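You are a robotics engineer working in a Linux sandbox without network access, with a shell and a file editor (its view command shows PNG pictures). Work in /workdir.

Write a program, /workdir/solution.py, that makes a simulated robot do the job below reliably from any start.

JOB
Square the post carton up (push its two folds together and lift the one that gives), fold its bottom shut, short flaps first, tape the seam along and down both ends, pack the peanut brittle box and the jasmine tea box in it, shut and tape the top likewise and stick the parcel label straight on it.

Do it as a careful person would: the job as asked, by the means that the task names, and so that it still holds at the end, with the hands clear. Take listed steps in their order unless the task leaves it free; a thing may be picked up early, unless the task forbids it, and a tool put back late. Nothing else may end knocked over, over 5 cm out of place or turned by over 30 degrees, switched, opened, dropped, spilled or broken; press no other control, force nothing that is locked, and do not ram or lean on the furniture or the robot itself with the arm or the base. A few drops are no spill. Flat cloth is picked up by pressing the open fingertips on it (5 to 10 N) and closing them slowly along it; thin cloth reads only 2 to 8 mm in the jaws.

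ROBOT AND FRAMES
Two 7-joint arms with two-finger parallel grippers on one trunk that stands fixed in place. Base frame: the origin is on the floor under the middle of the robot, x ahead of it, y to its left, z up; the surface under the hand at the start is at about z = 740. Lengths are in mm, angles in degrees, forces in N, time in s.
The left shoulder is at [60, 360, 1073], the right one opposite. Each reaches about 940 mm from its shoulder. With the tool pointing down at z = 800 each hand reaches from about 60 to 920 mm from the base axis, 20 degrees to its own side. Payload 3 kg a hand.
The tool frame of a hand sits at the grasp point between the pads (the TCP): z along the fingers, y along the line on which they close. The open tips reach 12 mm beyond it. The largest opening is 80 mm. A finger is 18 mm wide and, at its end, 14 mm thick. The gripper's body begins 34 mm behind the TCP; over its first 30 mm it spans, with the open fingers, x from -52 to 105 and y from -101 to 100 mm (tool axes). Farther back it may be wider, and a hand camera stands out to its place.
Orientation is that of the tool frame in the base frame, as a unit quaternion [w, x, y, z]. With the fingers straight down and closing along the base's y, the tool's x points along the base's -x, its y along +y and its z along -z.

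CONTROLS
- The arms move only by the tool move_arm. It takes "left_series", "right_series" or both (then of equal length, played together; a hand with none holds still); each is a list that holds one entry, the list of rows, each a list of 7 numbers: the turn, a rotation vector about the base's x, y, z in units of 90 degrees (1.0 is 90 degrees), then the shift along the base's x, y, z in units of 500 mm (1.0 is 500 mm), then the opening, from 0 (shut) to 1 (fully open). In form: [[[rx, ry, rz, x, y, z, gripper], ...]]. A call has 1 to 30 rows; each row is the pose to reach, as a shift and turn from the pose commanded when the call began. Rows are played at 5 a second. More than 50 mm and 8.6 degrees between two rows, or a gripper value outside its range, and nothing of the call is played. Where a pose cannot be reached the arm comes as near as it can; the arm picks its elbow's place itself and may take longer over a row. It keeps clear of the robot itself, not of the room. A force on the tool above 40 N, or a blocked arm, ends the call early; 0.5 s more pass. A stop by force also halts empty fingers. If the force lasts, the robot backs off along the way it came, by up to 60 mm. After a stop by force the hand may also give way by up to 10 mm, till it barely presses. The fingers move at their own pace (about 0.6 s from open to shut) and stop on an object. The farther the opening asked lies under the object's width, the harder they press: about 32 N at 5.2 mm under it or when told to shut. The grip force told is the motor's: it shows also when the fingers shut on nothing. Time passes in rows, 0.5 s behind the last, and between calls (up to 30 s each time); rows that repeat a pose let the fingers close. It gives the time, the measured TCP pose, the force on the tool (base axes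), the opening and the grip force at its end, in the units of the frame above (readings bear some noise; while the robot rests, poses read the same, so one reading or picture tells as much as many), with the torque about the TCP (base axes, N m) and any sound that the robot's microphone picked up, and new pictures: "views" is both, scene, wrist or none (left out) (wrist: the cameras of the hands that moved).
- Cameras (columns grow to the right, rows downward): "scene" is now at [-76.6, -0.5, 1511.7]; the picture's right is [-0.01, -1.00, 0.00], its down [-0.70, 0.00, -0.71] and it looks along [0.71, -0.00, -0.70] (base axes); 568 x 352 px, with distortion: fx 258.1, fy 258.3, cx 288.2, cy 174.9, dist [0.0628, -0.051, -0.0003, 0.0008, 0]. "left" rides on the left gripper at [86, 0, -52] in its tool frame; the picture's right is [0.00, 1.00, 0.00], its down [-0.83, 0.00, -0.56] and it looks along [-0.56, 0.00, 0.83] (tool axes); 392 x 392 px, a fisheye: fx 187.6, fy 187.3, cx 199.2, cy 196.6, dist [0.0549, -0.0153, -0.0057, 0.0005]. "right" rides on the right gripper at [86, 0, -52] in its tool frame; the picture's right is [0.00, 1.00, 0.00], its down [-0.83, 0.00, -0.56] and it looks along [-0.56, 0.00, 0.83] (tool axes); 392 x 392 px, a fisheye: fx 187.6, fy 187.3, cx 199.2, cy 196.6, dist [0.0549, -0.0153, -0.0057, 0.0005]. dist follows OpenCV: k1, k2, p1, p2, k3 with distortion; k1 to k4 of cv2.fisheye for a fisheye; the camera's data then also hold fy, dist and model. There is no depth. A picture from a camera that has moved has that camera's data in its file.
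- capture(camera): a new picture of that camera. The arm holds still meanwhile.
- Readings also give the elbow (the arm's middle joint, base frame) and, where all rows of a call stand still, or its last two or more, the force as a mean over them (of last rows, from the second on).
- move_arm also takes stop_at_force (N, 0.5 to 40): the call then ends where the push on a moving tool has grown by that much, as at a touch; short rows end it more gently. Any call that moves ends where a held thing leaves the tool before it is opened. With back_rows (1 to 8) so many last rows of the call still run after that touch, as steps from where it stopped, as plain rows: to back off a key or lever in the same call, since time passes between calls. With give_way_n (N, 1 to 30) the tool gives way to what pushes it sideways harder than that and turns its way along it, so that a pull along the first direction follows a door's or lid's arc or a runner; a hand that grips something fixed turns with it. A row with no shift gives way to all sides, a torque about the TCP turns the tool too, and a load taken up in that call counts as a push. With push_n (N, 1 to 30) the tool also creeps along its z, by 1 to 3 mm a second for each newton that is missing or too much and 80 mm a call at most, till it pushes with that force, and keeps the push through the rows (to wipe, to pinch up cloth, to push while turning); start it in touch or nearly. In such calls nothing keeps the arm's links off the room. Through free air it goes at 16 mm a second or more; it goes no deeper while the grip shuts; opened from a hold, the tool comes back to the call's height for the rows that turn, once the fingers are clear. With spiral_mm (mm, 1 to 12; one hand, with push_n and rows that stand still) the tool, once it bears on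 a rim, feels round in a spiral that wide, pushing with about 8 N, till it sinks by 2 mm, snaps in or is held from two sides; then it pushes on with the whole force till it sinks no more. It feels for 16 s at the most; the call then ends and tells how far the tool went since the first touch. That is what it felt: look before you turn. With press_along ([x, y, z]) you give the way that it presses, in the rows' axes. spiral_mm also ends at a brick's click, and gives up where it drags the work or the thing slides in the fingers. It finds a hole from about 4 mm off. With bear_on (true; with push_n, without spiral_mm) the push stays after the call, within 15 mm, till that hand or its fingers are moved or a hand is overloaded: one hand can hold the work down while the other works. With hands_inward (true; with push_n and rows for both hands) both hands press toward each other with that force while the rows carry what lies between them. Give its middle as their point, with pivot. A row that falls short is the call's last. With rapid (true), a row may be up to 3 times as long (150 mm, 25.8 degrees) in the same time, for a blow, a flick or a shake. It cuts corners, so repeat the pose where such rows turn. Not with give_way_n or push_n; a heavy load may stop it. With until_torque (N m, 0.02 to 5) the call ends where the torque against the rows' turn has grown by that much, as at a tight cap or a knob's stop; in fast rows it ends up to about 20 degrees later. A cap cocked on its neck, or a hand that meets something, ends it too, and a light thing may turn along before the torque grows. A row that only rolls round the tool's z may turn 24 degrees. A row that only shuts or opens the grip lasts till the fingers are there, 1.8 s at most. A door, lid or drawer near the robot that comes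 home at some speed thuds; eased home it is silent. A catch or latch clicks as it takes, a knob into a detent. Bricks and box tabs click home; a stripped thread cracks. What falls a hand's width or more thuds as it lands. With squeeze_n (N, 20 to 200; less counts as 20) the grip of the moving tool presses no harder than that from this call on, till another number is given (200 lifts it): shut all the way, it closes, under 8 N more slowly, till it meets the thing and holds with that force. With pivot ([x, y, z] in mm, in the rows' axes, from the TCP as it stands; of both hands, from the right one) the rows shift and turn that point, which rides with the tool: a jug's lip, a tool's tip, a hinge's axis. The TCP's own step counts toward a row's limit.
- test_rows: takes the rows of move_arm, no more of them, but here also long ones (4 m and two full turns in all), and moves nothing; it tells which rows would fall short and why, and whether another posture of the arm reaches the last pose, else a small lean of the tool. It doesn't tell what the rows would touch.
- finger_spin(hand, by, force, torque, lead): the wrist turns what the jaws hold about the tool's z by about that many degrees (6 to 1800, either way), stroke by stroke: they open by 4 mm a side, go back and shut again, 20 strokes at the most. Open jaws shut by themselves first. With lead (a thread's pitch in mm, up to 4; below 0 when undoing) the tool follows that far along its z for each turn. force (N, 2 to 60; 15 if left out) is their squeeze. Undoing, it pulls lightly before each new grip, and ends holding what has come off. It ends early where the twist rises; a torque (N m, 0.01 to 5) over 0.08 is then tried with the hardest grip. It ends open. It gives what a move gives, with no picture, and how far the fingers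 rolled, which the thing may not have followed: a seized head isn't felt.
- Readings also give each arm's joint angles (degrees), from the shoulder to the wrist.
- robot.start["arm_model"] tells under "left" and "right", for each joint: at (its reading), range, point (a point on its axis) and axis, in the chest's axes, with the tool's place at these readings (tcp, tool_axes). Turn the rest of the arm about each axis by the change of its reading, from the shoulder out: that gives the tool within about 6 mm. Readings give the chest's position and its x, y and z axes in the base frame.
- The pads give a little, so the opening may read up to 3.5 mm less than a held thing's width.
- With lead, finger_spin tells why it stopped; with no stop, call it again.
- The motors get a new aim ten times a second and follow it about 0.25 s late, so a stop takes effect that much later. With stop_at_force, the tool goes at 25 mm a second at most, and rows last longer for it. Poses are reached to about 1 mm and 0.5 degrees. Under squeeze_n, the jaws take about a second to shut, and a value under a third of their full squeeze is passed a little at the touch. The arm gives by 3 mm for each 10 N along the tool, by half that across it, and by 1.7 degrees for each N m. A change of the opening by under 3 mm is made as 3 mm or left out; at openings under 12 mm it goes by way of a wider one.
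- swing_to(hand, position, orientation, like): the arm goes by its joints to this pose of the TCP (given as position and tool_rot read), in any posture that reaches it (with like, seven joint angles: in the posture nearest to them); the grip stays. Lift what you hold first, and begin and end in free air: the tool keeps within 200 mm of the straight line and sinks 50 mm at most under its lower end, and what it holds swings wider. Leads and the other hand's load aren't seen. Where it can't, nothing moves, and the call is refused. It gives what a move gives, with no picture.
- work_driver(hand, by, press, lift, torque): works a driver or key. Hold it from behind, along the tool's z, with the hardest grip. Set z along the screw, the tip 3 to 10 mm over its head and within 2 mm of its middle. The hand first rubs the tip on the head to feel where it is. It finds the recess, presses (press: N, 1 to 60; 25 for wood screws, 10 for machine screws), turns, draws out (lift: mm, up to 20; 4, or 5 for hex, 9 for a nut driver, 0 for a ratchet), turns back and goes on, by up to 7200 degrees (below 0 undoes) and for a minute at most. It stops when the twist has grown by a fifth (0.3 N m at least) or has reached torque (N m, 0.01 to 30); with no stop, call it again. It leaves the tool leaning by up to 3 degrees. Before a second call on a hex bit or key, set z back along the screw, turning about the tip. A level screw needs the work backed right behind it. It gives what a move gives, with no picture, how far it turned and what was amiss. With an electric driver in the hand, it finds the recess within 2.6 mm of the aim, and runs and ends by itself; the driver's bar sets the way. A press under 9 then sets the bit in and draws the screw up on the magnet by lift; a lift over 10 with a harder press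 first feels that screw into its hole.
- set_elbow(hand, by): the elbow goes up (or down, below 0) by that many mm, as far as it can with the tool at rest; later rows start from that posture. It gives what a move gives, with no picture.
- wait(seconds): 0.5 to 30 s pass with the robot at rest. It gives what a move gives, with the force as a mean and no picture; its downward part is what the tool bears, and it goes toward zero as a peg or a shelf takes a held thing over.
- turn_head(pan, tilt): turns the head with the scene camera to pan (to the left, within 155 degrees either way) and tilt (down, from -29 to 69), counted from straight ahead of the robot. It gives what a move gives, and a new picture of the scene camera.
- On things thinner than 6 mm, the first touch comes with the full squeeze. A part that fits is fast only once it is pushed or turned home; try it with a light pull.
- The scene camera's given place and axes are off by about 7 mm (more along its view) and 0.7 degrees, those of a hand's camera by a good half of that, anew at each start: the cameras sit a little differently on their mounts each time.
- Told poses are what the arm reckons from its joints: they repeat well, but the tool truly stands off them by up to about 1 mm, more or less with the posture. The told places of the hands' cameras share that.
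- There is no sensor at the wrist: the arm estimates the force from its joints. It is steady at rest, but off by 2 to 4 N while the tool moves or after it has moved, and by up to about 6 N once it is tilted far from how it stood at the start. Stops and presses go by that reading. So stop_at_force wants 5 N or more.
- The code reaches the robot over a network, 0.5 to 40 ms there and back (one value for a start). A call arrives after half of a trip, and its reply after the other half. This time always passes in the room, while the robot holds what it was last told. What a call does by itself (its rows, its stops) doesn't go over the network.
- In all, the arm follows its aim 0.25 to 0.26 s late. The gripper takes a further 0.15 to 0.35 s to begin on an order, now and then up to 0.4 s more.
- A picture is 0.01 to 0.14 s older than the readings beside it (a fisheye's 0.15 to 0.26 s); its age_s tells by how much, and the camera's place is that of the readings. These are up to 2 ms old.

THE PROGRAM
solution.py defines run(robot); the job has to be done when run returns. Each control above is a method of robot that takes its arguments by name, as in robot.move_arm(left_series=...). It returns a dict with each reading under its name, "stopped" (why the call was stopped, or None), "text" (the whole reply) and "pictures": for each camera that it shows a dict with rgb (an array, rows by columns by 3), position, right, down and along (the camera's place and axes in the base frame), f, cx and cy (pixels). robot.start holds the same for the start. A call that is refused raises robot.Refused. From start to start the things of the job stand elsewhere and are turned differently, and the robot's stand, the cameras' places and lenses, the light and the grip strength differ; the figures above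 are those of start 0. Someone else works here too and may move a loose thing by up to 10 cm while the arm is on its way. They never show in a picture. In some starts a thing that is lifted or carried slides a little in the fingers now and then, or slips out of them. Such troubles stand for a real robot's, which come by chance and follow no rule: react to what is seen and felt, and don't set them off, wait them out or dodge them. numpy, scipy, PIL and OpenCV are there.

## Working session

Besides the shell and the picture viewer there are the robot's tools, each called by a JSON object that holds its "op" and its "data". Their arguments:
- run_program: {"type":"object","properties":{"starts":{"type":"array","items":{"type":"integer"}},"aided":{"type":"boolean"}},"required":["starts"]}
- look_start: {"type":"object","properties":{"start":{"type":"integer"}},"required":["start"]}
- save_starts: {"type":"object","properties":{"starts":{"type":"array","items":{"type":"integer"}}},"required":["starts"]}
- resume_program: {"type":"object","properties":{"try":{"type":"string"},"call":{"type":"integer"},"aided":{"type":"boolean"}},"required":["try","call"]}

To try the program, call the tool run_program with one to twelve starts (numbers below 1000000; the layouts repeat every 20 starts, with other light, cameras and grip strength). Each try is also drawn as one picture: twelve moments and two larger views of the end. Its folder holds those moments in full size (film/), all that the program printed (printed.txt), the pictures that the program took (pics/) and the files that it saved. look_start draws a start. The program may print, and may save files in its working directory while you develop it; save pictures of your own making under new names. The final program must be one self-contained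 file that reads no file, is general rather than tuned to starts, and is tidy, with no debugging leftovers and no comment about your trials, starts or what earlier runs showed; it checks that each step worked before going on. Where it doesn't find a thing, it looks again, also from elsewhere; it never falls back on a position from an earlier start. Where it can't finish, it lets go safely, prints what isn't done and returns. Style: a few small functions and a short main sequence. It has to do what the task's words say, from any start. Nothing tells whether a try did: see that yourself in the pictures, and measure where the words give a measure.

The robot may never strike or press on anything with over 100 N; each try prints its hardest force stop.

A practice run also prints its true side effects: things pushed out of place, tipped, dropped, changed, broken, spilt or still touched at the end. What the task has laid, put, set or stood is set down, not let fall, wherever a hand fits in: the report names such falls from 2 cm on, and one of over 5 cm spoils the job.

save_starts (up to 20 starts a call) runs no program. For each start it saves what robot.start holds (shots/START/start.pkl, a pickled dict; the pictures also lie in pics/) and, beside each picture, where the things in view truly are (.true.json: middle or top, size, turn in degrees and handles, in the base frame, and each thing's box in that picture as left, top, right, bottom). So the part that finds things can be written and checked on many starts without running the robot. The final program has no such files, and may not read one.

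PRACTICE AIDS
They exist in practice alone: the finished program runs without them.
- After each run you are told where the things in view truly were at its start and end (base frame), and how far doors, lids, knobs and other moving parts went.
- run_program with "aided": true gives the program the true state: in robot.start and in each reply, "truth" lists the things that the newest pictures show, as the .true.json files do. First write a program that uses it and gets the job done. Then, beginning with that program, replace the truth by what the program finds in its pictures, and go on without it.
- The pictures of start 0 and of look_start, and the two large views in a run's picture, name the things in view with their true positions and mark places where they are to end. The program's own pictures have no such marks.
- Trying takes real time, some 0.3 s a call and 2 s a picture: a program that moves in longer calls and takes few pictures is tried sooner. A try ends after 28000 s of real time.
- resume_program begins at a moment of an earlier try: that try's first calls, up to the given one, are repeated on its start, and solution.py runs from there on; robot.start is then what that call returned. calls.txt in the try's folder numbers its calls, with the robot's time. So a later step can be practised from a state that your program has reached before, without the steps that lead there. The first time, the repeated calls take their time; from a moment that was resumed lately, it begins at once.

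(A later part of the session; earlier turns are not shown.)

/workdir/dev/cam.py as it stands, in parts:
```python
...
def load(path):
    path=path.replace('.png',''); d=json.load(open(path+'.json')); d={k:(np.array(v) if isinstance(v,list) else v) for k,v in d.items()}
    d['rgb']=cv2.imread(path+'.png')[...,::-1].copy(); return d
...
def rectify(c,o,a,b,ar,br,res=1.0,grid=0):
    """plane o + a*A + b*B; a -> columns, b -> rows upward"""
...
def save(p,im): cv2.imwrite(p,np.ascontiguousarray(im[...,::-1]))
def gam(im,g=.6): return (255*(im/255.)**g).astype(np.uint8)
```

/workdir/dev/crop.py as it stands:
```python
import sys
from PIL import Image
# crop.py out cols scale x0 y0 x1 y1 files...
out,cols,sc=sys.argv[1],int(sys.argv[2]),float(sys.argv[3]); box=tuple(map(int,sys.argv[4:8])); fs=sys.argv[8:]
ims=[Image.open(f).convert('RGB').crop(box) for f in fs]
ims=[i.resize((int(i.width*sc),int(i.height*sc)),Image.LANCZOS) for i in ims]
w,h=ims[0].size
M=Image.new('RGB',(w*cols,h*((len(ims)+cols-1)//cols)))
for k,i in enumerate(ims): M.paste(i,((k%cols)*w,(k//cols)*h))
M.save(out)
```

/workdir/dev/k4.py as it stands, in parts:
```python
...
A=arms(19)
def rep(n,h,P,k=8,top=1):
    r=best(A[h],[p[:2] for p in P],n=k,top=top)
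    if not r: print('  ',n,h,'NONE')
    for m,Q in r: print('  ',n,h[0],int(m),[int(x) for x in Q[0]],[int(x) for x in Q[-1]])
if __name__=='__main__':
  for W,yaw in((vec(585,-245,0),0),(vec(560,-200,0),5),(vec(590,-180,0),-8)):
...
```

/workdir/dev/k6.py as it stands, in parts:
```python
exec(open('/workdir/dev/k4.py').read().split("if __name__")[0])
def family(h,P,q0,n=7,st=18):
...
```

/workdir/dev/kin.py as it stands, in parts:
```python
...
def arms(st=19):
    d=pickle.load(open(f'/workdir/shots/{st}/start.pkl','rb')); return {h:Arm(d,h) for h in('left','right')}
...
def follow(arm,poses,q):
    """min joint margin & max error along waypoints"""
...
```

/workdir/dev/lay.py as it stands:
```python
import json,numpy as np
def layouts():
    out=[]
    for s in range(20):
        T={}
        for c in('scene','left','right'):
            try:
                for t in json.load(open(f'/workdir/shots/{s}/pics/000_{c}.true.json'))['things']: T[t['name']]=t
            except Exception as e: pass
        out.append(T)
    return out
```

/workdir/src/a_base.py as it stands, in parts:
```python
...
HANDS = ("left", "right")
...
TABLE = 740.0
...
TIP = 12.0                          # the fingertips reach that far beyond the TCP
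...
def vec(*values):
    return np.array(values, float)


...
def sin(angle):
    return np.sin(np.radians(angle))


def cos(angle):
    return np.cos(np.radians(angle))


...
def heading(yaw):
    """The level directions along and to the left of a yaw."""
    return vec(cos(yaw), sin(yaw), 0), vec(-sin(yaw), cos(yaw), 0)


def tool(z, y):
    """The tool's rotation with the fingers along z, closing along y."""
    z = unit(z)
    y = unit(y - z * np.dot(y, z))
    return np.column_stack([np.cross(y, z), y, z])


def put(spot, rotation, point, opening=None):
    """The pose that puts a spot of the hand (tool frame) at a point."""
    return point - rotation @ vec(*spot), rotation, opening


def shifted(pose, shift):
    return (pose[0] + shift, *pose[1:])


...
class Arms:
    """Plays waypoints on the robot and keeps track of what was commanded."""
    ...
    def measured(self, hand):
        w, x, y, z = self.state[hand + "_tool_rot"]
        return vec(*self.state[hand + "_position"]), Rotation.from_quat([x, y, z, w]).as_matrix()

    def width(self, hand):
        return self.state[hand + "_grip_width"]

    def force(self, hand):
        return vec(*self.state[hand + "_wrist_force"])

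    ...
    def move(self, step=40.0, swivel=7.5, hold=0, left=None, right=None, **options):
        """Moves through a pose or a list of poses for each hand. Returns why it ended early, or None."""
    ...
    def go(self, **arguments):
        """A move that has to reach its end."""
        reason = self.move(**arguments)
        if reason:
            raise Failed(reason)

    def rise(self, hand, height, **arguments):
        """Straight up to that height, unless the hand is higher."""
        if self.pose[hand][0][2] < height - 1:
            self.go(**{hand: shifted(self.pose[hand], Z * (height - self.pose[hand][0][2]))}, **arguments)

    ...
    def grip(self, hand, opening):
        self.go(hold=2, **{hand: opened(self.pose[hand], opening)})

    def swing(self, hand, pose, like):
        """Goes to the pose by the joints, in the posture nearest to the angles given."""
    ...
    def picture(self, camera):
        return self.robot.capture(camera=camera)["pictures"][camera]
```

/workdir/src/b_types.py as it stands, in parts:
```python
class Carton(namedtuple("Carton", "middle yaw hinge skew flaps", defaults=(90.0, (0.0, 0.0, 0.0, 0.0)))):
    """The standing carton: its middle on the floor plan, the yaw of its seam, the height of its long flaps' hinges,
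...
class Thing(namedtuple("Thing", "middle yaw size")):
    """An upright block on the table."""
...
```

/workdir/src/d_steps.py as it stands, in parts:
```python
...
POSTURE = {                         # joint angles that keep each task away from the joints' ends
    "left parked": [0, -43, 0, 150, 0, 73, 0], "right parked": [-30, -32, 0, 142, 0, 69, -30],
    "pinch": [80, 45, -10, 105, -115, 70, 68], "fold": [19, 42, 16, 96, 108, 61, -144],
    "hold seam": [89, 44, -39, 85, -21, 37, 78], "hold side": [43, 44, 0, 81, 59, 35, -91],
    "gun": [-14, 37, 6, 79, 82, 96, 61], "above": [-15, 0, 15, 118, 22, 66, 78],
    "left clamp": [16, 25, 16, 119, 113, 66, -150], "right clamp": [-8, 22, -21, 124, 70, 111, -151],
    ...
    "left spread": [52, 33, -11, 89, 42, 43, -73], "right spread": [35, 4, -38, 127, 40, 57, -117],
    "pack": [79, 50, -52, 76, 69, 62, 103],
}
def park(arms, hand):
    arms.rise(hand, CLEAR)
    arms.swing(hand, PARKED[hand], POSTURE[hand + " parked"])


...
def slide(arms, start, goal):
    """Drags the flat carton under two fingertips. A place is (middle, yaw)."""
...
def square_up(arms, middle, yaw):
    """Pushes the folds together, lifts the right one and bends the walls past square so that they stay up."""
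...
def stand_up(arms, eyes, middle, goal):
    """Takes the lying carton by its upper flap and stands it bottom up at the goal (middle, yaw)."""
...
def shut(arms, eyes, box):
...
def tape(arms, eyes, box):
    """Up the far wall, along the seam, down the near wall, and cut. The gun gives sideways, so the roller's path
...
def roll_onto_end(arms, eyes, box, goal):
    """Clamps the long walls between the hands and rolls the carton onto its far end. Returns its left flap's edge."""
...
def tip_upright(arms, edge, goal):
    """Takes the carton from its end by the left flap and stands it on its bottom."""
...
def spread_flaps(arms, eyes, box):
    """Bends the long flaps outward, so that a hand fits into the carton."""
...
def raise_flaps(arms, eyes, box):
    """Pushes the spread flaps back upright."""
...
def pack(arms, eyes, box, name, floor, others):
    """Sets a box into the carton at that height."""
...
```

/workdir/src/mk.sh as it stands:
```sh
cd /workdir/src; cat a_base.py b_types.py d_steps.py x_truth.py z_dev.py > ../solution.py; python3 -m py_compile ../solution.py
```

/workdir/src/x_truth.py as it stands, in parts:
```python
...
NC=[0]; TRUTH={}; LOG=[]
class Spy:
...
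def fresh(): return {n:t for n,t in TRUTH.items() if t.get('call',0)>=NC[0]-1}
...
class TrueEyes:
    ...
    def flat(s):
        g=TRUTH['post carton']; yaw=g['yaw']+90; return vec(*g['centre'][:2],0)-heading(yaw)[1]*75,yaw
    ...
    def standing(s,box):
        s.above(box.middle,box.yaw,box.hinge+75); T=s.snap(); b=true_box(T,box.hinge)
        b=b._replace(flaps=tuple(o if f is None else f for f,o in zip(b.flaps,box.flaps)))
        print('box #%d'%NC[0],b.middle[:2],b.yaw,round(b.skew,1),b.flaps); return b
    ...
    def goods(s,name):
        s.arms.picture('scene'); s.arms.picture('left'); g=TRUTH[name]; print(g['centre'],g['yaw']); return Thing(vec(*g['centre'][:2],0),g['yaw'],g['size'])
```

View /workdir/pics/m.png

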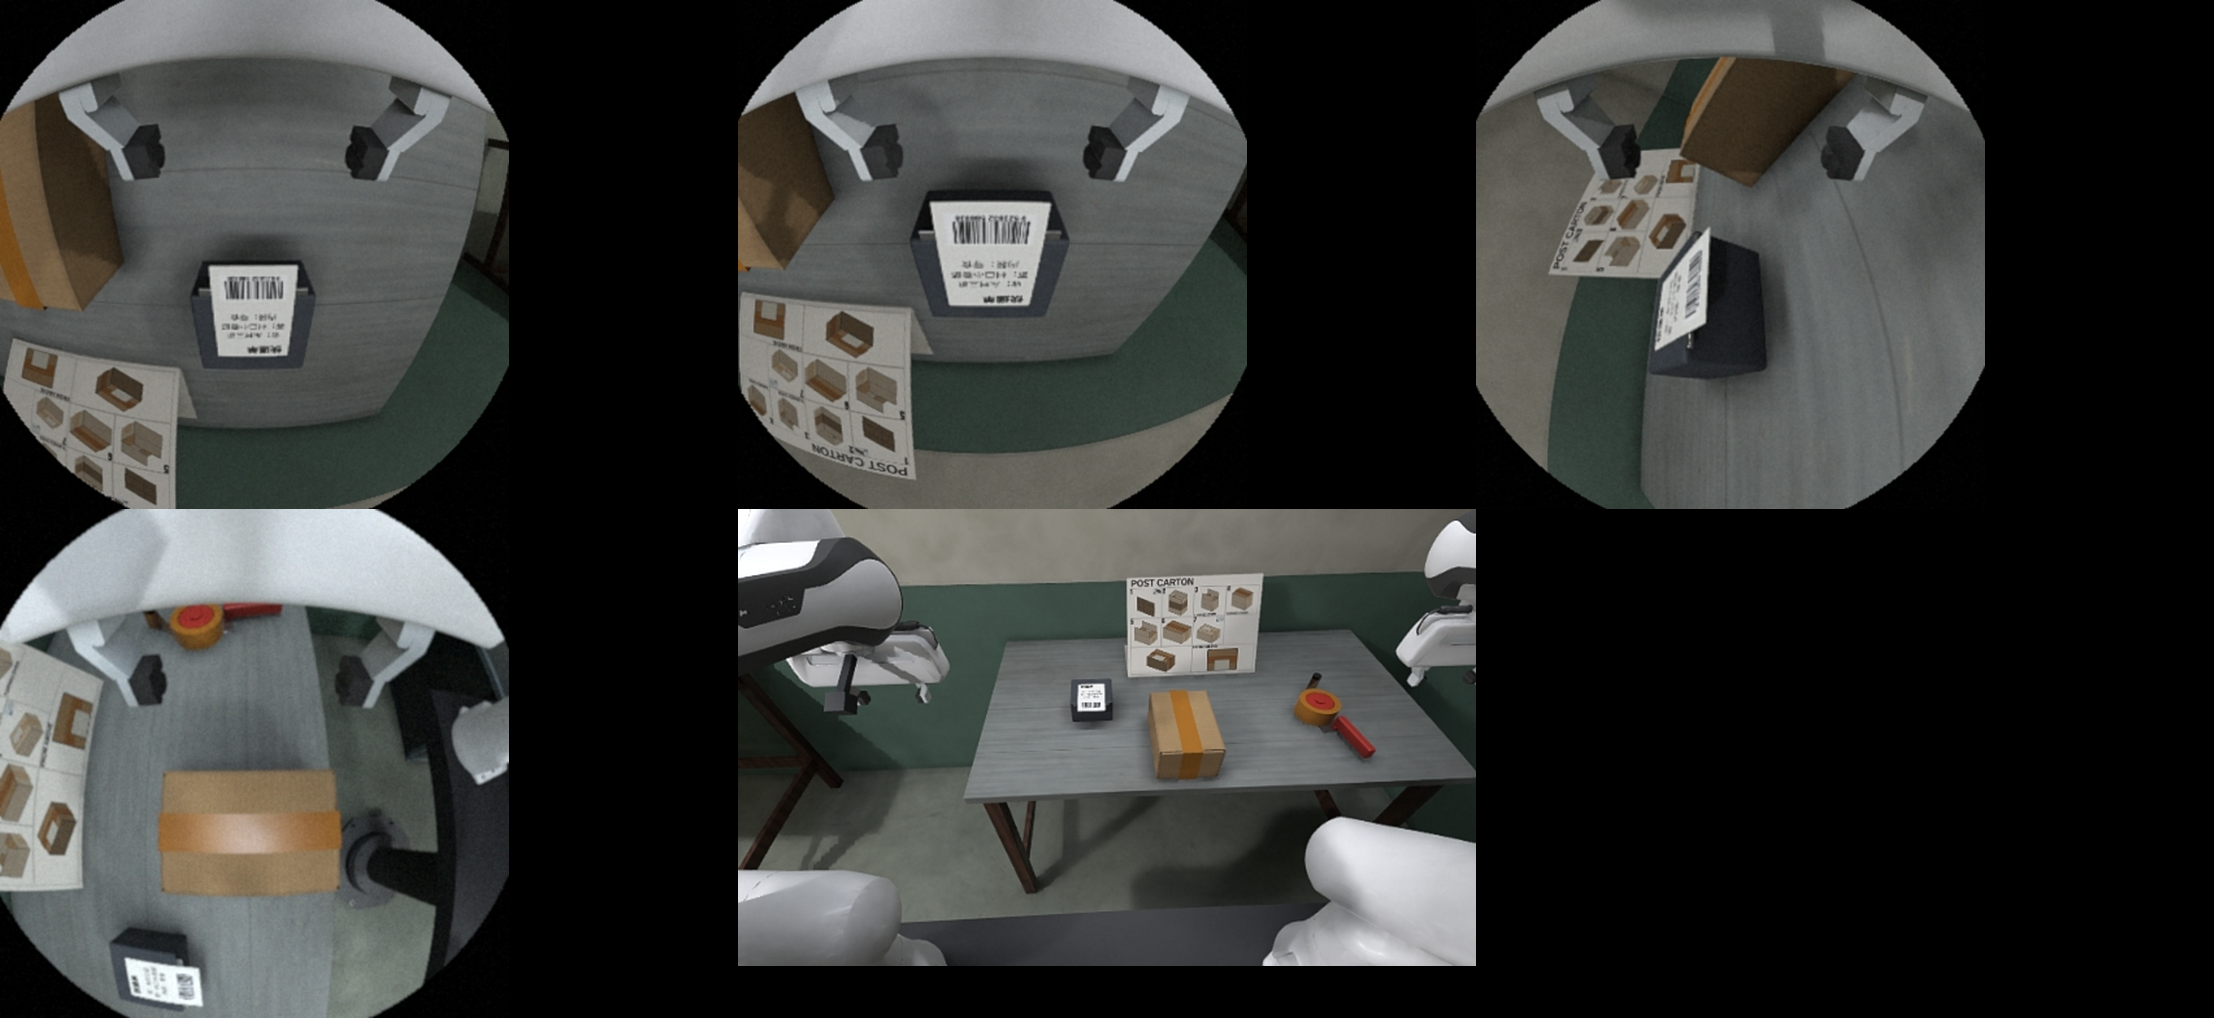

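```bash
cd /workdir; python3 - <<'E'
import sys,glob; sys.path.insert(0,'dev')
from cam import *
fs=sorted(glob.glob('runs/056_start39/pics/*left.png'))[-1:]+sorted(glob.glob('runs/059_start39/pics/*left.png'))[-2:-1]
import numpy as np
out=[]
for f in fs:
    c=load(f); t=np.radians(18); out.append(rectify(c,np.array([947.,-300,740]),np.array([0,-1.,0]),np.array([np.sin(t),0,np.cos(t)]),(-190,190),(-10,130),.5))
save('pics/m.png',gam(np.vstack(out)))
E
```

```text
(no output)
```

View /workdir/pics/m.png

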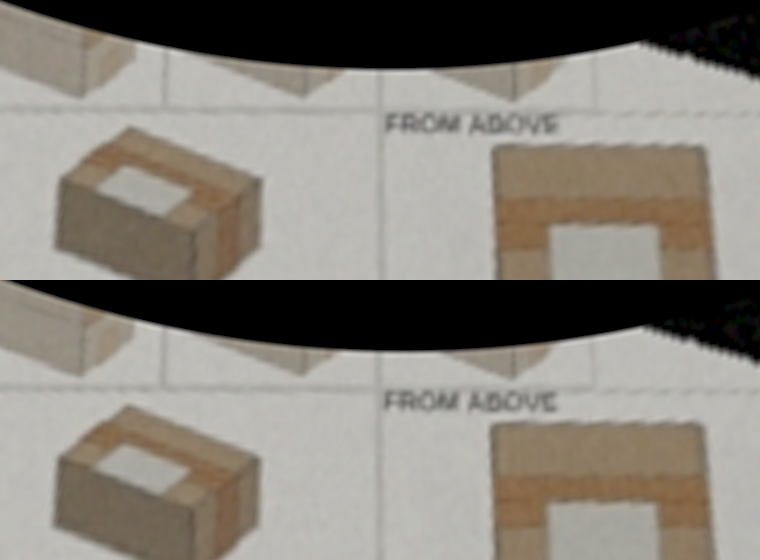

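```bash
cd /workdir; python3 - <<'E'
import sys,glob; sys.path.insert(0,'dev')
from cam import *
fs=sorted(glob.glob('runs/060_start39/pics/*left.png'))[-3:]
import numpy as np
X,Y,Z=np.eye(3)
a=rectify(load(fs[1]),np.array([0,0,815.]),X,Y,(640,820),(-45,105),.4,20)
c=load(fs[2]); print(c['position'])
b=rectify(c,np.array([0,68,0.]),X,Z,(640,820),(720,870),.4,20)
c=load(sorted(glob.glob('runs/060_start39/pics/*right.png'))[-1]); print(c['position'])
d=rectify(c,np.array([0,-29,0.]),X,Z,(640,820),(720,870),.4,20)
save('pics/m.png',gam(np.hstack([a,b,d]),.5))
E
```

```text
[523.3 116.8 877.9]
[ 584.2 -218.5 1135.4]
```

View /workdir/pics/m.png

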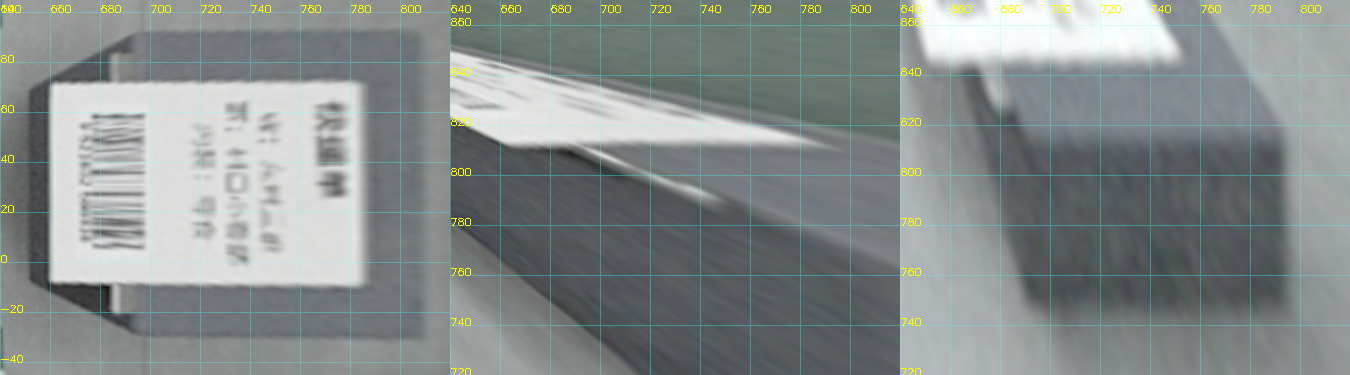

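```bash
cd /workdir/src; cat >> d_steps.py <<'E'


# ---------------------------------------------------------------- labelling

def take_label(arms, eyes):
    """Pinches the end that overhangs the feeder. The hand is pitched to keep its body off the table."""
    label = eyes.label()
    ahead = heading(label.yaw)[0]
    pinch = put((0, 0, TIP), tool(ahead * cos(30) - Z * sin(30), Z), label.middle - ahead * 40 + Z * (TABLE + 75), 30)
    arms.swing("left", shifted(pinch, Z * 110 - ahead * 50), POSTURE["pinch label"])
    arms.go(left=shifted(pinch, -ahead * 35), step=20)
    arms.go(left=pinch, step=6, hold=1)
    lnote(arms, "at")
    arms.grip("left", 0)
    lnote(arms, "pinched")
    for k in range(4):
        arms.go(left=shifted(arms.pose["left"], Z * 15 - ahead * 4), step=3, hold=2)
        lnote(arms, "peel")
    arms.rise("left", 960, step=10)
    lnote(arms, "up")
E
sed -i 's/    "pack": \[79/    "pinch label": [60, 20, -20, 125, -90, 70, 40], "pack": [79/' d_steps.py
cat >> x_truth.py <<'E'
    def label(s):
        s.arms.picture('scene'); g=TRUTH['parcel label']; return Thing(vec(*g['centre'][:2],0),g['yaw']+90,(114,76,75))
def lnote(arms,tag):
    arms.picture('left'); arms.picture('right'); g=fresh().get('parcel label',{}); print(' ',tag,'#%d'%NC[0],arms.pose['left'][0],[g.get(k) for k in('centre','yaw','tilt','foot_top_z','size')],'FL',arms.force('left'),arms.force('right'),arms.width('left'))
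E
cat > ../dev/k5.py <<'E'
exec(open('/workdir/dev/k4.py').read().split("if __name__")[0])
for m,yaw in((vec(717,30,0),0),(vec(532,170,0),25),(vec(772,175,0),-28),(vec(584,135,0),-4),(vec(695,-13,0),21),(vec(656,145,0),-13)):
    a=heading(yaw)[0]; P=put((0,0,TIP),tool(a*cos(30)-Z*sin(30),Z),m-a*40+Z*815)
    rep(str(m[:2]),'left',[shifted(P,Z*110-a*50),shifted(P,-a*35),P,shifted(P,Z*140),(vec(535,-185,960),tool(X*cos(30)-Z*sin(30),Z)),(vec(535,-185,865),tool(X*cos(50)-Z*sin(50),Z))],10,2)
E
python3 ../dev/k5.py
```

```text
   [717.  30.] l 37 [43, 21, -10, 120, -116, 29, 51] [49, 39, 3, 97, -67, 34, 16]
   [717.  30.] l 37 [38, 20, -5, 120, -116, 31, 50] [46, 39, 6, 97, -69, 36, 17]
   [532. 170.] l 22 [26, -1, 21, 151, -88, 55, 55] [30, 43, 27, 96, -82, 45, 19]
   [532. 170.] l 22 [46, -1, 0, 151, -88, 55, 55] [44, 39, 9, 97, -71, 37, 17]
   [772. 175.] l 4 [-67, 76, 75, 120, -143, 23, -21] [9, 57, 56, 97, -101, 64, 19]
   [772. 175.] l 4 [-67, 76, 75, 120, -143, 23, -21] [9, 57, 56, 97, -101, 64, 19]
   [584. 135.] l 17 [33, -2, -2, 151, -136, 34, 65] [35, 41, 20, 97, -78, 42, 19]
   [584. 135.] l 16 [44, -2, -13, 151, -136, 34, 65] [41, 40, 13, 97, -73, 39, 18]
   [695. -13.] l 53 [45, 29, 1, 107, -83, 54, 38] [45, 39, 7, 97, -70, 36, 17]
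   [695. -13.] l 53 [49, 29, -2, 107, -81, 52, 38] [48, 39, 4, 97, -68, 35, 16]
   [656. 145.] l 0 [-18, 6, 39, 140, -160, 27, 72] [12, 54, 52, 96, -98, 61, 19]
   [656. 145.] l 0 [-22, 7, 43, 140, -160, 27, 71] [11, 54, 52, 96, -98, 61, 19]
```

```bash
cd /workdir; cat > dev/k5.py <<'E'
exec(open('/workdir/dev/k4.py').read().split("if __name__")[0])
from lay import layouts
seeds={'outL':[-30,50,80,110,-90,40,-40],'plain':[20,20,0,120,0,-10,-70],'in':[45,25,-5,115,-100,45,45],'inlow':[70,70,-60,110,-30,40,-20]}
for s,T in enumerate(layouts()):
    l=T['parcel label']; m=vec(*l['centre'][:2],0); yaw=l['yaw']+90
    a=heading(yaw)[0]; P=put((0,0,TIP),tool(a*cos(30)-Z*sin(30),Z),m-a*40+Z*815)
    path=[shifted(P,Z*90-a*35),shifted(P,-a*35),P,shifted(P,Z*120)]
    o=[]
    for n,q in seeds.items():
        mm,E,Q=follow(A['left'],[p[:2] for p in path],q); o.append('%s %d/%d'%(n,mm,E)+(str(Q[2].astype(int).tolist()).replace(' ','') if n=='inlow' and s<8 else ''))
    print(s,m[:2].astype(int),yaw,*o)
E
python3 dev/k5.py
```

```text
0 [789 157] 9.0 outL 28/0 plain 7/0 in 35/0 inlow 8/0[71,74,-58,112,1,-22,-19]
1 [639   0] 17.0 outL 50/0 plain 21/0 in 55/0 inlow 34/0[98,64,-61,115,-42,9,33]
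2 [667  30] 0.0 outL 30/0 plain 7/0 in 37/0 inlow 8/0[94,74,-60,125,2,-23,-13]
3 [679 101] -23.0 outL 0/21 plain 0/208 in 0/21 inlow 0/210[31,45,-10,132,-2,-33,-81]
4 [656 145] -13.0 outL 0/6 plain 0/209 in 0/4 inlow 0/207[69,58,-46,140,0,-33,-44]
5 [752 164] -22.0 outL 0/4 plain 0/137 in 0/4 inlow 0/141[-11,54,27,121,-2,-33,-115]
6 [639  20] 1.0 outL 33/0 plain 9/0 in 41/0 inlow 11/0[101,75,-63,128,-1,-21,-4]
7 [772 175] -28.0 outL 4/0 plain 0/64 in 4/0 inlow 0/67[-29,64,45,117,-4,-33,-136]
8 [742  23] 1.0 outL 32/0 plain 11/0 in 41/0 inlow 12/0
9 [584 135] -4.0 outL 15/0 plain 0/102 in 17/0 inlow 0/101
10 [688  23] -4.0 outL 25/0 plain 3/0 in 31/0 inlow 4/0
11 [783  34] 15.0 outL 46/0 plain 17/0 in 49/0 inlow 27/0
12 [785 123] 10.0 outL 33/0 plain 12/0 in 43/0 inlow 14/0
13 [695 -13] 21.0 outL 47/0 plain 22/0 in 53/0 inlow 33/0
14 [667 -20] 0.0 outL 35/0 plain 13/0 in 45/0 inlow 16/0
15 [728 -18] 11.0 outL 46/0 plain 17/0 in 52/0 inlow 28/0
16 [767  80] 0.0 outL 24/0 plain 3/0 in 29/0 inlow 4/0
17 [662  17] 21.0 outL 50/0 plain 22/0 in 58/0 inlow 34/0
18 [532 170] 25.0 outL 23/0 plain 18/0 in 24/0 inlow 19/0
19 [717  30] 0.0 outL 29/0 plain 8/0 in 37/0 inlow 9/0
```

```bash
cd /workdir/src; sed -i 's/"pinch label": \[60, 20, -20, 125, -90, 70, 40\]/"pinch label": [45, 25, -5, 115, -100, 45, 45]/; s/tool(ahead \* cos(30) - Z \* sin(30), Z), label.middle - ahead \* 40 + Z \* (TABLE + 75), 30)/tool(ahead * cos(35) - Z * sin(35), Z), label.middle - ahead * 40 + Z * (TABLE + 75), 32)/' d_steps.py
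cat > z_dev.py <<'E'
def run(robot):
    arms=Arms(Spy(robot)); eyes=TrueEyes(arms)
    m,yaw=eyes.flat(); spot=vec(615,-305,0); work=vec(610,-245,0),4.
    for h in HANDS: park(arms,h)
    arms.picture('scene')
    slide(arms,(m,yaw),(spot,0.)); square_up(arms,spot,0.); stand_up(arms,eyes,spot,work)
    box=shut(arms,eyes,Carton(*work,917.)); tape(arms,eyes,box)
    work=vec(605,-215,0),0.
    edge=roll_onto_end(arms,eyes,box,work)
    box=tip_upright(arms,edge,work); park(arms,'left')
    box=spread_flaps(arms,eyes,box); print('PACK',NC[0])
    floor=TABLE+3.5
    others=[Thing(vec(731,30,0),0,(142,120,76)),Thing(box.middle,box.yaw,(227,232,175))]
    floor=pack(arms,eyes,box,'peanut brittle box',floor,others+[eyes.goods('jasmine tea box')])
    floor=pack(arms,eyes,box,'jasmine tea box',floor,others)
    park(arms,'left'); raise_flaps(arms,eyes,box); print('SHUT',NC[0])
    box=shut(arms,eyes,box); print('TAPE',NC[0]); tape(arms,eyes,box)
    park(arms,'left'); eyes.standing(box); print('LABEL',NC[0])
    take_label(arms,eyes)
E
sh mk.sh
```

```text
(no output)
```

{"op": "run_program", "data": {"starts": [39], "aided": true}}

```text
start 39: the program crashed; ended at 46 s after 21 calls; force stops 1, the hardest at 40 N; side effects: pc carton right is still touched; pc carton left is still touched; picture: runs/061_start39/film.png
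truly, at the start (base frame, mm): post carton middle [642.0, -225.0, 742.0], turned -90.0 degrees; peanut brittle box middle [614.0, 32.0, 758.0], turned -96.0 degrees; post carton inside top [597.0, -225.0, 818.0], turned -90.0 degrees; jasmine tea box middle [525.0, 179.0, 760.0], turned 162.0 degrees; parcel label middle [717.0, 30.0, 815.0], turned -90.0 degrees; label feeder middle [743.0, 30.0, 777.0], turned -90.0 degrees; post carton back bottom flap middle [553.0, -375.0, 751.0], turned to 0.0 degrees (shut 90.0, open 0.0); post carton back wall middle [642.0, -375.0, 751.0], turned to 178.0 degrees (shut 90.0, open 0.0); post carton back top flap middle [731.0, -375.0, 751.0], turned to 0.0 degrees (shut 90.0, open 0.0); post carton front bottom flap middle [553.0, -225.0, 742.0], turned to 0.0 degrees (shut 90.0, open 0.0); post carton left bottom flap middle [557.0, -190.0, 748.0], turned to 0.0 degrees (shut 90.0, open 0.0); post carton left wall middle [642.0, -190.0, 748.0], turned to 2.0 degrees (shut 90.0, open 0.0); post carton front top flap middle [731.0, -225.0, 742.0], turned to 0.0 degrees (shut 90.0, open 0.0); post carton left top flap middle [727.0, -190.0, 748.0], turned to 0.0 degrees (shut 90.0, open 0.0); red tape gun middle [651.0, -636.0, 769.0], turned 10.0 degrees
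truly, at the end (base frame, mm): post carton middle [619.0, -305.0, 743.0], turned -90.0 degrees; peanut brittle box middle [614.0, 32.0, 758.0], turned -96.0 degrees; post carton inside top [575.0, -305.0, 819.0], turned -90.0 degrees; jasmine tea box middle [525.0, 179.0, 760.0], turned 162.0 degrees; parcel label middle [717.0, 30.0, 815.0], turned -90.0 degrees; post carton left wall middle [619.0, -209.0, 817.0], turned to 77.0 degrees (shut 90.0, open 0.0); post carton back wall middle [619.0, -338.0, 893.0], turned to 103.0 degrees (shut 90.0, open 0.0); post carton right wall middle [620.0, -433.0, 818.0], turned to 77.0 degrees (shut 90.0, open 0.0); post carton left bottom flap middle [534.0, -210.0, 817.0], turned to 0.0 degrees (shut 90.0, open 0.0); post carton left top flap middle [704.0, -209.0, 817.0], turned to 0.0 degrees (shut 90.0, open 0.0); post carton right bottom flap middle [535.0, -434.0, 818.0], turned to -0.0 degrees (shut 90.0, open 0.0); post carton back bottom flap middle [531.0, -338.0, 893.0], turned to 0.0 degrees (shut 90.0, open 0.0); post carton right top flap middle [705.0, -433.0, 818.0], turned to 0.0 degrees (shut 90.0, open 0.0); post carton back top flap middle [708.0, -337.0, 893.0], turned to 0.0 degrees (shut 90.0, open 0.0); post carton front bottom flap middle [530.0, -306.0, 743.0], turned to 0.1 degrees (shut 90.0, open 0.0); post carton front top flap middle [708.0, -305.0, 743.0], turned to 0.2 degrees (shut 90.0, open 0.0)
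truly, parts that move: post carton back bottom flap turns from 90 (shut) to 0 (open) degrees: 0 at the start, 0 to 0 on the way, 0 at the end; post carton back wall turns from 90 (shut) to 0 (open) degrees: 178 at the start, 103 to 178 on the way, 103 at the end; post carton back top flap turns from 90 (shut) to 0 (open) degrees: 0 at the start, 0 to 0 on the way, 0 at the end; post carton front bottom flap turns from 90 (shut) to 0 (open) degrees: 0 at the start, 0 to 0.1 on the way, 0.1 at the end; post carton left bottom flap turns from 90 (shut) to 0 (open) degrees: 0 at the start, 0 to 0 on the way, 0 at the end; post carton left wall turns from 90 (shut) to 0 (open) degrees: 2 at the start, 2 to 77 on the way, 77 at the end; post carton front top flap turns from 90 (shut) to 0 (open) degrees: 0 at the start, 0 to 0.2 on the way, 0.2 at the end; post carton left top flap turns from 90 (shut) to 0 (open) degrees: 0 at the start, 0 to 0 on the way, 0 at the end
Traceback (most recent call last):
  File "solution.py", line 778, in run
    slide(arms,(m,yaw),(spot,0.)); square_up(arms,spot,0.); stand_up(arms,eyes,spot,work)
                                   ~~~~~~~~~^^^^^^^^^^^^^^
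  File "solution.py", line 303, in square_up
    arms.go(left=[anchor(a, 1.5) for a in angles], right=[fork(a, weight(a)) for a in angles], step=6, hold=1)
    ~~~~~~~^^^^^^^^^^^^^^^^^^^^^^^^^^^^^^^^^^^^^^^^^^^^^^^^^^^^^^^^^^^^^^^^^^^^^^^^^^^^^^^^^^^^^^^^^^^^^^^^^^^
  File "solution.py", line 140, in go
    raise Failed(reason)
<run_path>.Failed: stopped in row 30 (left hand): the force on the tool passed its limit at 40 N (the readings are from after the stop); the commanded pose is now the measured one
```

```bash
cd /workdir; python3 dev/crop.py pics/m.png 1 1 0 600 1280 1000 runs/061_start39/film.png; tail -8 runs/061_start39/joints.txt; sed -n 14,22p runs/059_start39/joints.txt; tail -8 runs/061_start39/calls.txt;  sed -n 15,23p runs/059_start39/calls.txt
```

```text
14 move_arm L [27, 58, 16, 79, -19, 45, -40] [326, 198, 1173] R [-23, 36, 8, 119, -12, 24, 85] [298, -448, 1279]
15 move_arm L [27, 59, 16, 76, -19, 47, -39] [325, 194, 1168] R [-22, 34, 8, 120, -12, 25, 86] [292, -443, 1287]
16 move_arm L [25, 64, 23, 73, -14, 36, -44] [332, 195, 1142] R [-25, 20, 11, 122, -6, 37, 80] [234, -424, 1341]
17 move_arm L [28, 58, 16, 77, -19, 46, -39] [323, 193, 1170] R [-24, 31, 9, 121, -11, 27, 84] [279, -443, 1300]
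18 move_arm L [28, 58, 16, 77, -19, 46, -39] [323, 193, 1170] R [-44, 31, 31, 122, -7, 34, -10] [249, -486, 1305]
19 move_arm L [27, 58, 16, 77, -19, 46, -39] [323, 194, 1171] R [-41, 35, 29, 121, -9, 30, -8] [266, -490, 1291]
20 move_arm L [28, 59, 16, 75, -19, 48, -39] [323, 189, 1167] R [-41, 34, 28, 121, -9, 30, -8] [265, -489, 1292]
21 move_arm L [17, 65, 32, 79, -11, 24, -52] [349, 226, 1138] R [-44, 20, 36, 124, 0, 40, -9] [219, -447, 1344]
15 move_arm L [27, 59, 16, 76, -19, 47, -39] [324, 194, 1167] R [-23, 34, 8, 120, -12, 25, 86] [292, -445, 1287]
16 move_arm L [25, 64, 23, 73, -15, 36, -43] [332, 194, 1142] R [-26, 20, 12, 122, -6, 37, 80] [234, -425, 1341]
17 move_arm L [28, 58, 16, 77, -19, 46, -39] [323, 193, 1170] R [-25, 31, 10, 121, -11, 28, 84] [277, -445, 1301]
18 move_arm L [28, 58, 16, 77, -19, 46, -39] [323, 193, 1170] R [-44, 31, 31, 121, -7, 34, -10] [251, -486, 1306]
19 move_arm L [28, 58, 16, 77, -19, 46, -39] [323, 193, 1170] R [-42, 35, 30, 121, -10, 31, -7] [265, -492, 1290]
20 move_arm L [29, 59, 16, 75, -19, 48, -39] [322, 188, 1167] R [-42, 35, 30, 121, -10, 31, -7] [265, -492, 1289]
21 move_arm L [17, 65, 31, 79, -10, 24, -52] [350, 224, 1139] R [-45, 21, 37, 124, 0, 40, -8] [218, -449, 1343]
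22 move_arm L [14, 64, 32, 84, -10, 22, -53] [354, 239, 1149] R [-42, 20, 38, 125, 0, 39, -4] [220, -436, 1346]
23 move_arm L [13, 25, 24, 94, -11, 62, -49] [251, 280, 1325] R [-42, 20, 38, 125, 0, 39, -5] [220, -436, 1346]
14 21.6 s move_arm
15 23.8 s move_arm
16 29.3 s move_arm
17 31.4 s move_arm
18 35.7 s move_arm
19 37.7 s move_arm
20 39.8 s move_arm
21 46.3 s move_arm
15 23.9 s move_arm
16 29.5 s move_arm
17 31.6 s move_arm
18 35.9 s move_arm
19 37.9 s move_arm
20 40.0 s move_arm
21 46.5 s move_arm
22 49.2 s move_arm
23 52.2 s move_arm
```

View /workdir/pics/m.png

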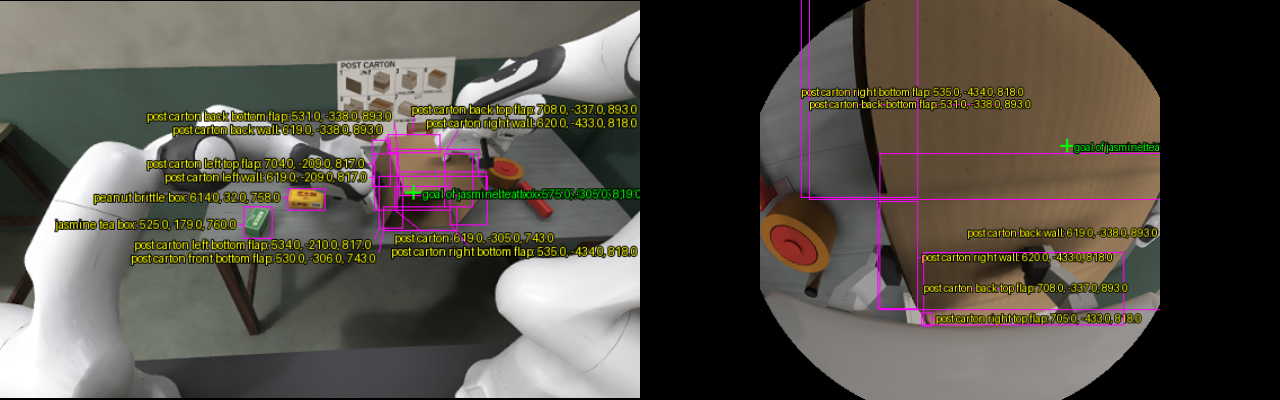

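```bash
cd /workdir/src; cat > z_dev.py <<'E'
def run(robot):
    arms=Arms(Spy(robot)); eyes=TrueEyes(arms)
    go=arms.go; n=[0]
    def traced(**k):
        n[0]+=1
        if n[0]<5: return go(**k)
        L,R=k.get('left'),k.get('right')
        if isinstance(L,list) and isinstance(R,list):
            for l,r in zip(L,R):
                why=arms.move(left=l,right=r,step=k.get('step',40)); arms.picture('right'); T=fresh()
                w=[T[n]['now'] if 'back' not in n else 180-T[n]['now'] for n in('post carton left wall','post carton right wall','post carton back wall') if n in T]
                if w and w[0]>25 and n[0]>6: print(n[0],round(w[0],1),arms.force('left')[1:],arms.force('right')[1:],(arms.measured('left')[0]-l[0])[1:],(arms.measured('right')[0]-r[0])[1:],bool(why))
        else: go(**k)
        if n[0]>=13: raise SystemExit
    spot=vec(615,-305,0); slide(arms,eyes.flat(),(spot,0.)); arms.go=traced
    try: square_up(arms,spot,0.)
    except SystemExit: pass
E
sh mk.sh
```

```text
(no output)
```

{"op": "resume_program", "data": {"try": "059_start39", "call": 4, "aided": true}}

```text
start 39: the program ran to its end; ended at 79 s after 99 calls; force stops 1, the hardest at 40 N; side effects: pc carton right is still touched; pc carton back is still touched; picture: runs/062_start39/film.png
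truly, at the start (base frame, mm): post carton middle [642.0, -225.0, 742.0], turned -90.0 degrees; peanut brittle box middle [614.0, 32.0, 758.0], turned -96.0 degrees; post carton inside top [597.0, -225.0, 818.0], turned -90.0 degrees; jasmine tea box middle [525.0, 179.0, 760.0], turned 162.0 degrees; parcel label middle [717.0, 30.0, 815.0], turned -90.0 degrees; label feeder middle [743.0, 30.0, 777.0], turned -90.0 degrees; post carton back bottom flap middle [553.0, -375.0, 751.0], turned to 0.0 degrees (shut 90.0, open 0.0); post carton back wall middle [642.0, -375.0, 751.0], turned to 178.0 degrees (shut 90.0, open 0.0); post carton back top flap middle [731.0, -375.0, 751.0], turned to 0.0 degrees (shut 90.0, open 0.0); post carton front bottom flap middle [553.0, -225.0, 742.0], turned to 0.0 degrees (shut 90.0, open 0.0); post carton left bottom flap middle [557.0, -190.0, 748.0], turned to 0.0 degrees (shut 90.0, open 0.0); post carton left wall middle [642.0, -190.0, 748.0], turned to 2.0 degrees (shut 90.0, open 0.0); post carton front top flap middle [731.0, -225.0, 742.0], turned to 0.0 degrees (shut 90.0, open 0.0); post carton left top flap middle [727.0, -190.0, 748.0], turned to 0.0 degrees (shut 90.0, open 0.0); red tape gun middle [651.0, -636.0, 769.0], turned 10.0 degrees
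truly, at the end (base frame, mm): post carton middle [621.0, -299.0, 742.0], turned -90.0 degrees; peanut brittle box middle [614.0, 32.0, 758.0], turned -96.0 degrees; post carton inside top [576.0, -299.0, 818.0], turned -90.0 degrees; jasmine tea box middle [525.0, 179.0, 760.0], turned 162.0 degrees; parcel label middle [717.0, 30.0, 815.0], turned -90.0 degrees; post carton right wall middle [621.0, -359.0, 799.0], turned to 133.3 degrees (shut 90.0, open 0.0); post carton back wall middle [620.0, -196.0, 854.0], turned to 46.7 degrees (shut 90.0, open 0.0); post carton right bottom flap middle [536.0, -359.0, 799.0], turned to 0.0 degrees (shut 90.0, open 0.0); post carton back bottom flap middle [532.0, -196.0, 854.0], turned to 0.0 degrees (shut 90.0, open 0.0); post carton right top flap middle [706.0, -359.0, 799.0], turned to -0.0 degrees (shut 90.0, open 0.0); post carton back top flap middle [709.0, -196.0, 854.0], turned to 0.0 degrees (shut 90.0, open 0.0); post carton front bottom flap middle [532.0, -299.0, 742.0], turned to 0.1 degrees (shut 90.0, open 0.0); post carton front top flap middle [709.0, -299.0, 742.0], turned to 0.1 degrees (shut 90.0, open 0.0); post carton left wall middle [620.0, -136.0, 797.0], turned to 133.3 degrees (shut 90.0, open 0.0); post carton left bottom flap middle [535.0, -136.0, 797.0], turned to 0.0 degrees (shut 90.0, open 0.0); post carton left top flap middle [705.0, -136.0, 797.0], turned to 0.0 degrees (shut 90.0, open 0.0)
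truly, parts that move: post carton back bottom flap turns from 90 (shut) to 0 (open) degrees: 0 at the start, 0 to 0 on the way, 0 at the end; post carton back wall turns from 90 (shut) to 0 (open) degrees: 178 at the start, 46.7 to 178 on the way, 46.7 at the end; post carton back top flap turns from 90 (shut) to 0 (open) degrees: 0 at the start, 0 to 0 on the way, 0 at the end; post carton front bottom flap turns from 90 (shut) to 0 (open) degrees: 0 at the start, 0 to 0.1 on the way, 0.1 at the end; post carton left bottom flap turns from 90 (shut) to 0 (open) degrees: 0 at the start, 0 to 0 on the way, 0 at the end; post carton left wall turns from 90 (shut) to 0 (open) degrees: 2 at the start, 2 to 133.3 on the way, 133.3 at the end; post carton front top flap turns from 90 (shut) to 0 (open) degrees: 0 at the start, 0 to 0.1 on the way, 0.1 at the end; post carton left top flap turns from 90 (shut) to 0 (open) degrees: 0 at the start, 0 to 0 on the way, 0 at the end
10 25.9 [15.4  2. ] [-10.7   5. ] [ 5.7 -1.4] [-5.6  2.8] False
10 30.9 [12.8  0.9] [-9.5  4.7] [ 5.5 -0.9] [-5.4  2.7] False
10 35.8 [12.7  0.6] [-9.2  5.8] [ 5.  -1.9] [-4.3  3.1] False
10 40.3 [10.7  0.9] [-7.5  6.3] [ 4.6 -2.1] [-4.1  3.1] False
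10 44.8 [10.8 -0.5] [-8.1  6. ] [ 4.4 -1.8] [-4.   2.8] False
10 49.4 [ 9.  -0.6] [-7.2  5.7] [ 4.1 -1.7] [-3.4  2.7] False
10 53.9 [ 8.9 -0.6] [-4.7  5.9] [ 3.3 -1.9] [-3.1  2.7] False
10 58.4 [ 7.9 -1.6] [-5.6  6.4] [ 3.1 -1.2] [-3.   2.8] False
10 62.7 [ 6.7 -0.6] [-7.2  6.5] [ 2.8 -1.4] [-1.7  2.7] False
10 66.2 [ 6.5 -1. ] [-4.2  5.1] [ 2.3 -1.5] [-2.3  2.7] False
10 70.0 [ 3.7 -0.6] [-5.9 10.6] [ 1.6 -1.1] [-2.7  4. ] False
10 73.4 [ 4.5 -1.7] [-5.  10.7] [ 1.3 -1. ] [-2.9  5.4] False
10 76.8 [ 1.9 -3.3] [-5. 15.] [ 1.2 -1.8] [-2.9  6. ] False
10 78.4 [0.6 1.2] [-3.4  1.4] [0.6 1.5] [-1.4  4.5] True
11 81.1 [-1.7  2.2] [-3.6 10.1] [-0.2 -1. ] [-1.4  4. ] False
11 84.1 [-1.9  0.6] [-2.8 10.8] [ 0.4 -0.8] [-1.4  4. ] False
11 87.4 [-0.5  1.9] [-2.9 11. ] [ 0.2 -1.1] [-0.5  3.9] False
11 90.5 [-0.8  1.2] [-1.8  8.7] [ 0.  -0.9] [-1.  4.] False
11 93.7 [-0.6  1. ] [-1.9 11.8] [ 0.4 -0.7] [-1.1  4. ] False
```

```bash
cd /workdir/src; cat > z_dev.py <<'E'
def run(robot):
    arms=Arms(Spy(robot)); eyes=TrueEyes(arms)
    go=arms.go; n=[0]
    def traced(**k):
        n[0]+=1
        if n[0]<10: return go(**k)
        L,R=k.get('left'),k.get('right')
        go(left=L[:-2],right=R[:-2],step=6)
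        rows=arms.rows(dict(left=L[-2:],right=R[-2:]),2,7)
        for l,r in zip(rows['left'],rows['right']):
            why=arms.move(left=l,right=r); arms.picture('right'); arms.picture('left'); T=fresh()
            w=[T[n]['now'] if 'back' not in n else 180-T[n]['now'] for n in('post carton left wall','post carton right wall','post carton back wall') if n in T]
            print(round(w[0],1),T.get('post carton',{}).get('centre'),arms.force('left'),arms.state['left_moment'],arms.force('right'),(arms.measured('left')[0]-l[0]),bool(why))
        raise SystemExit
    spot=vec(615,-305,0); slide(arms,eyes.flat(),(spot,0.)); arms.go=traced
    try: square_up(arms,spot,0.)
    except SystemExit: pass
E
sh mk.sh
```

```text
(no output)
```

{"op": "resume_program", "data": {"try": "059_start39", "call": 4, "aided": true}}

```text
start 39: the program ran to its end; ended at 53 s after 46 calls; force stops 0; side effects: pc carton right is still touched; pc carton back is still touched; pc carton left is still touched; picture: runs/063_start39/film.png
truly, at the start (base frame, mm): post carton middle [642.0, -225.0, 742.0], turned -90.0 degrees; peanut brittle box middle [614.0, 32.0, 758.0], turned -96.0 degrees; post carton inside top [597.0, -225.0, 818.0], turned -90.0 degrees; jasmine tea box middle [525.0, 179.0, 760.0], turned 162.0 degrees; parcel label middle [717.0, 30.0, 815.0], turned -90.0 degrees; label feeder middle [743.0, 30.0, 777.0], turned -90.0 degrees; post carton back bottom flap middle [553.0, -375.0, 751.0], turned to 0.0 degrees (shut 90.0, open 0.0); post carton back wall middle [642.0, -375.0, 751.0], turned to 178.0 degrees (shut 90.0, open 0.0); post carton back top flap middle [731.0, -375.0, 751.0], turned to 0.0 degrees (shut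 90.0, open 0.0); post carton front bottom flap middle [553.0, -225.0, 742.0], turned to 0.0 degrees (shut 90.0, open 0.0); post carton left bottom flap middle [557.0, -190.0, 748.0], turned to 0.0 degrees (shut 90.0, open 0.0); post carton left wall middle [642.0, -190.0, 748.0], turned to 2.0 degrees (shut 90.0, open 0.0); post carton front top flap middle [731.0, -225.0, 742.0], turned to 0.0 degrees (shut 90.0, open 0.0); post carton left top flap middle [727.0, -190.0, 748.0], turned to 0.0 degrees (shut 90.0, open 0.0); red tape gun middle [651.0, -636.0, 769.0], turned 10.0 degrees
truly, at the end (base frame, mm): post carton middle [620.0, -305.0, 742.0], turned -90.0 degrees; peanut brittle box middle [614.0, 32.0, 758.0], turned -96.0 degrees; jasmine tea box middle [525.0, 179.0, 760.0], turned 162.0 degrees; post carton left wall middle [620.0, -209.0, 817.0], turned to 77.8 degrees (shut 90.0, open 0.0); post carton back wall middle [620.0, -336.0, 892.0], turned to 102.2 degrees (shut 90.0, open 0.0); post carton right wall middle [620.0, -432.0, 817.0], turned to 77.8 degrees (shut 90.0, open 0.0); post carton left bottom flap middle [535.0, -209.0, 817.0], turned to 0.0 degrees (shut 90.0, open 0.0); post carton left top flap middle [705.0, -209.0, 817.0], turned to 0.0 degrees (shut 90.0, open 0.0); post carton right bottom flap middle [535.0, -432.0, 816.0], turned to 0.0 degrees (shut 90.0, open 0.0); post carton back bottom flap middle [531.0, -336.0, 892.0], turned to 0.0 degrees (shut 90.0, open 0.0); post carton right top flap middle [704.0, -432.0, 816.0], turned to -0.0 degrees (shut 90.0, open 0.0); post carton back top flap middle [708.0, -336.0, 892.0], turned to 0.0 degrees (shut 90.0, open 0.0); post carton front bottom flap middle [531.0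, -305.0, 742.0], turned to 0.1 degrees (shut 90.0, open 0.0); post carton front top flap middle [708.0, -305.0, 742.0], turned to 0.1 degrees (shut 90.0, open 0.0); label feeder middle [743.0, 30.0, 777.0], turned -90.0 degrees; red tape gun middle [651.0, -636.0, 769.0], turned 10.0 degrees
truly, parts that move: post carton back bottom flap turns from 90 (shut) to 0 (open) degrees: 0 at the start, 0 to 0 on the way, 0 at the end; post carton back wall turns from 90 (shut) to 0 (open) degrees: 178 at the start, 102.2 to 178 on the way, 102.2 at the end; post carton back top flap turns from 90 (shut) to 0 (open) degrees: 0 at the start, 0 to 0 on the way, 0 at the end; post carton front bottom flap turns from 90 (shut) to 0 (open) degrees: 0 at the start, 0 to 0.1 on the way, 0.1 at the end; post carton left bottom flap turns from 90 (shut) to 0 (open) degrees: 0 at the start, 0 to 0 on the way, 0 at the end; post carton left wall turns from 90 (shut) to 0 (open) degrees: 2 at the start, 2 to 77.8 on the way, 77.8 at the end; post carton front top flap turns from 90 (shut) to 0 (open) degrees: 0 at the start, 0 to 0.1 on the way, 0.1 at the end; post carton left top flap turns from 90 (shut) to 0 (open) degrees: 0 at the start, 0 to 0 on the way, 0 at the end
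71.0 [620.0, -305.0, 742.0] [1.  4.5 3.3] [0.2, 0.14, 0.28] [-1.  -3.5  6.1] [0.9 1.4 0.6] False
71.8 [620.0, -305.0, 742.0] [1.3 4.5 3. ] [0.25, 0.13, 0.07] [ 0.2 -4.4  5.8] [0.3 1.6 0.1] False
72.7 [620.0, -305.0, 742.0] [-0.3  3.5  2.3] [0.08, -0.04, 0.21] [ 1.4 -3.4  6.6] [0.1 1.7 0.3] False
73.3 [620.0, -305.0, 742.0] [0.4 4.8 3.1] [-0.04, 0.07, 0.1] [ 0.  -4.9  7.9] [1.1 1.6 0.8] False
74.0 [620.0, -305.0, 742.0] [0.4 5.4 3.3] [-0.03, 0.08, 0.1] [ 1.7 -4.6  7.7] [1.2 1.5 0.9] False
74.9 [620.0, -305.0, 742.0] [0.7 5.1 3.4] [0.05, 0.04, 0.16] [ 1.7 -3.2  6.9] [0.8 1.6 0.4] False
75.6 [620.0, -305.0, 742.0] [0.5 5.4 2.8] [0.07, 0.08, 0.22] [ 1.2 -3.4  8. ] [0.6 1.5 0.7] False
76.3 [620.0, -305.0, 742.0] [0.4 5.5 2.9] [0.09, 0.07, 0.22] [ 0.4 -4.8 10.2] [0.9 1.3 0.8] False
77.0 [620.0, -305.0, 742.0] [0.6 3.9 3. ] [0.07, 0.12, 0.23] [ 0.4 -4.3 10.6] [0.5 1.4 0.3] False
77.8 [620.0, -305.0, 742.0] [0.7 4.4 3. ] [0.07, 0.11, 0.23] [ 2.  -3.1  8.5] [0.3 1.6 0.3] False
```

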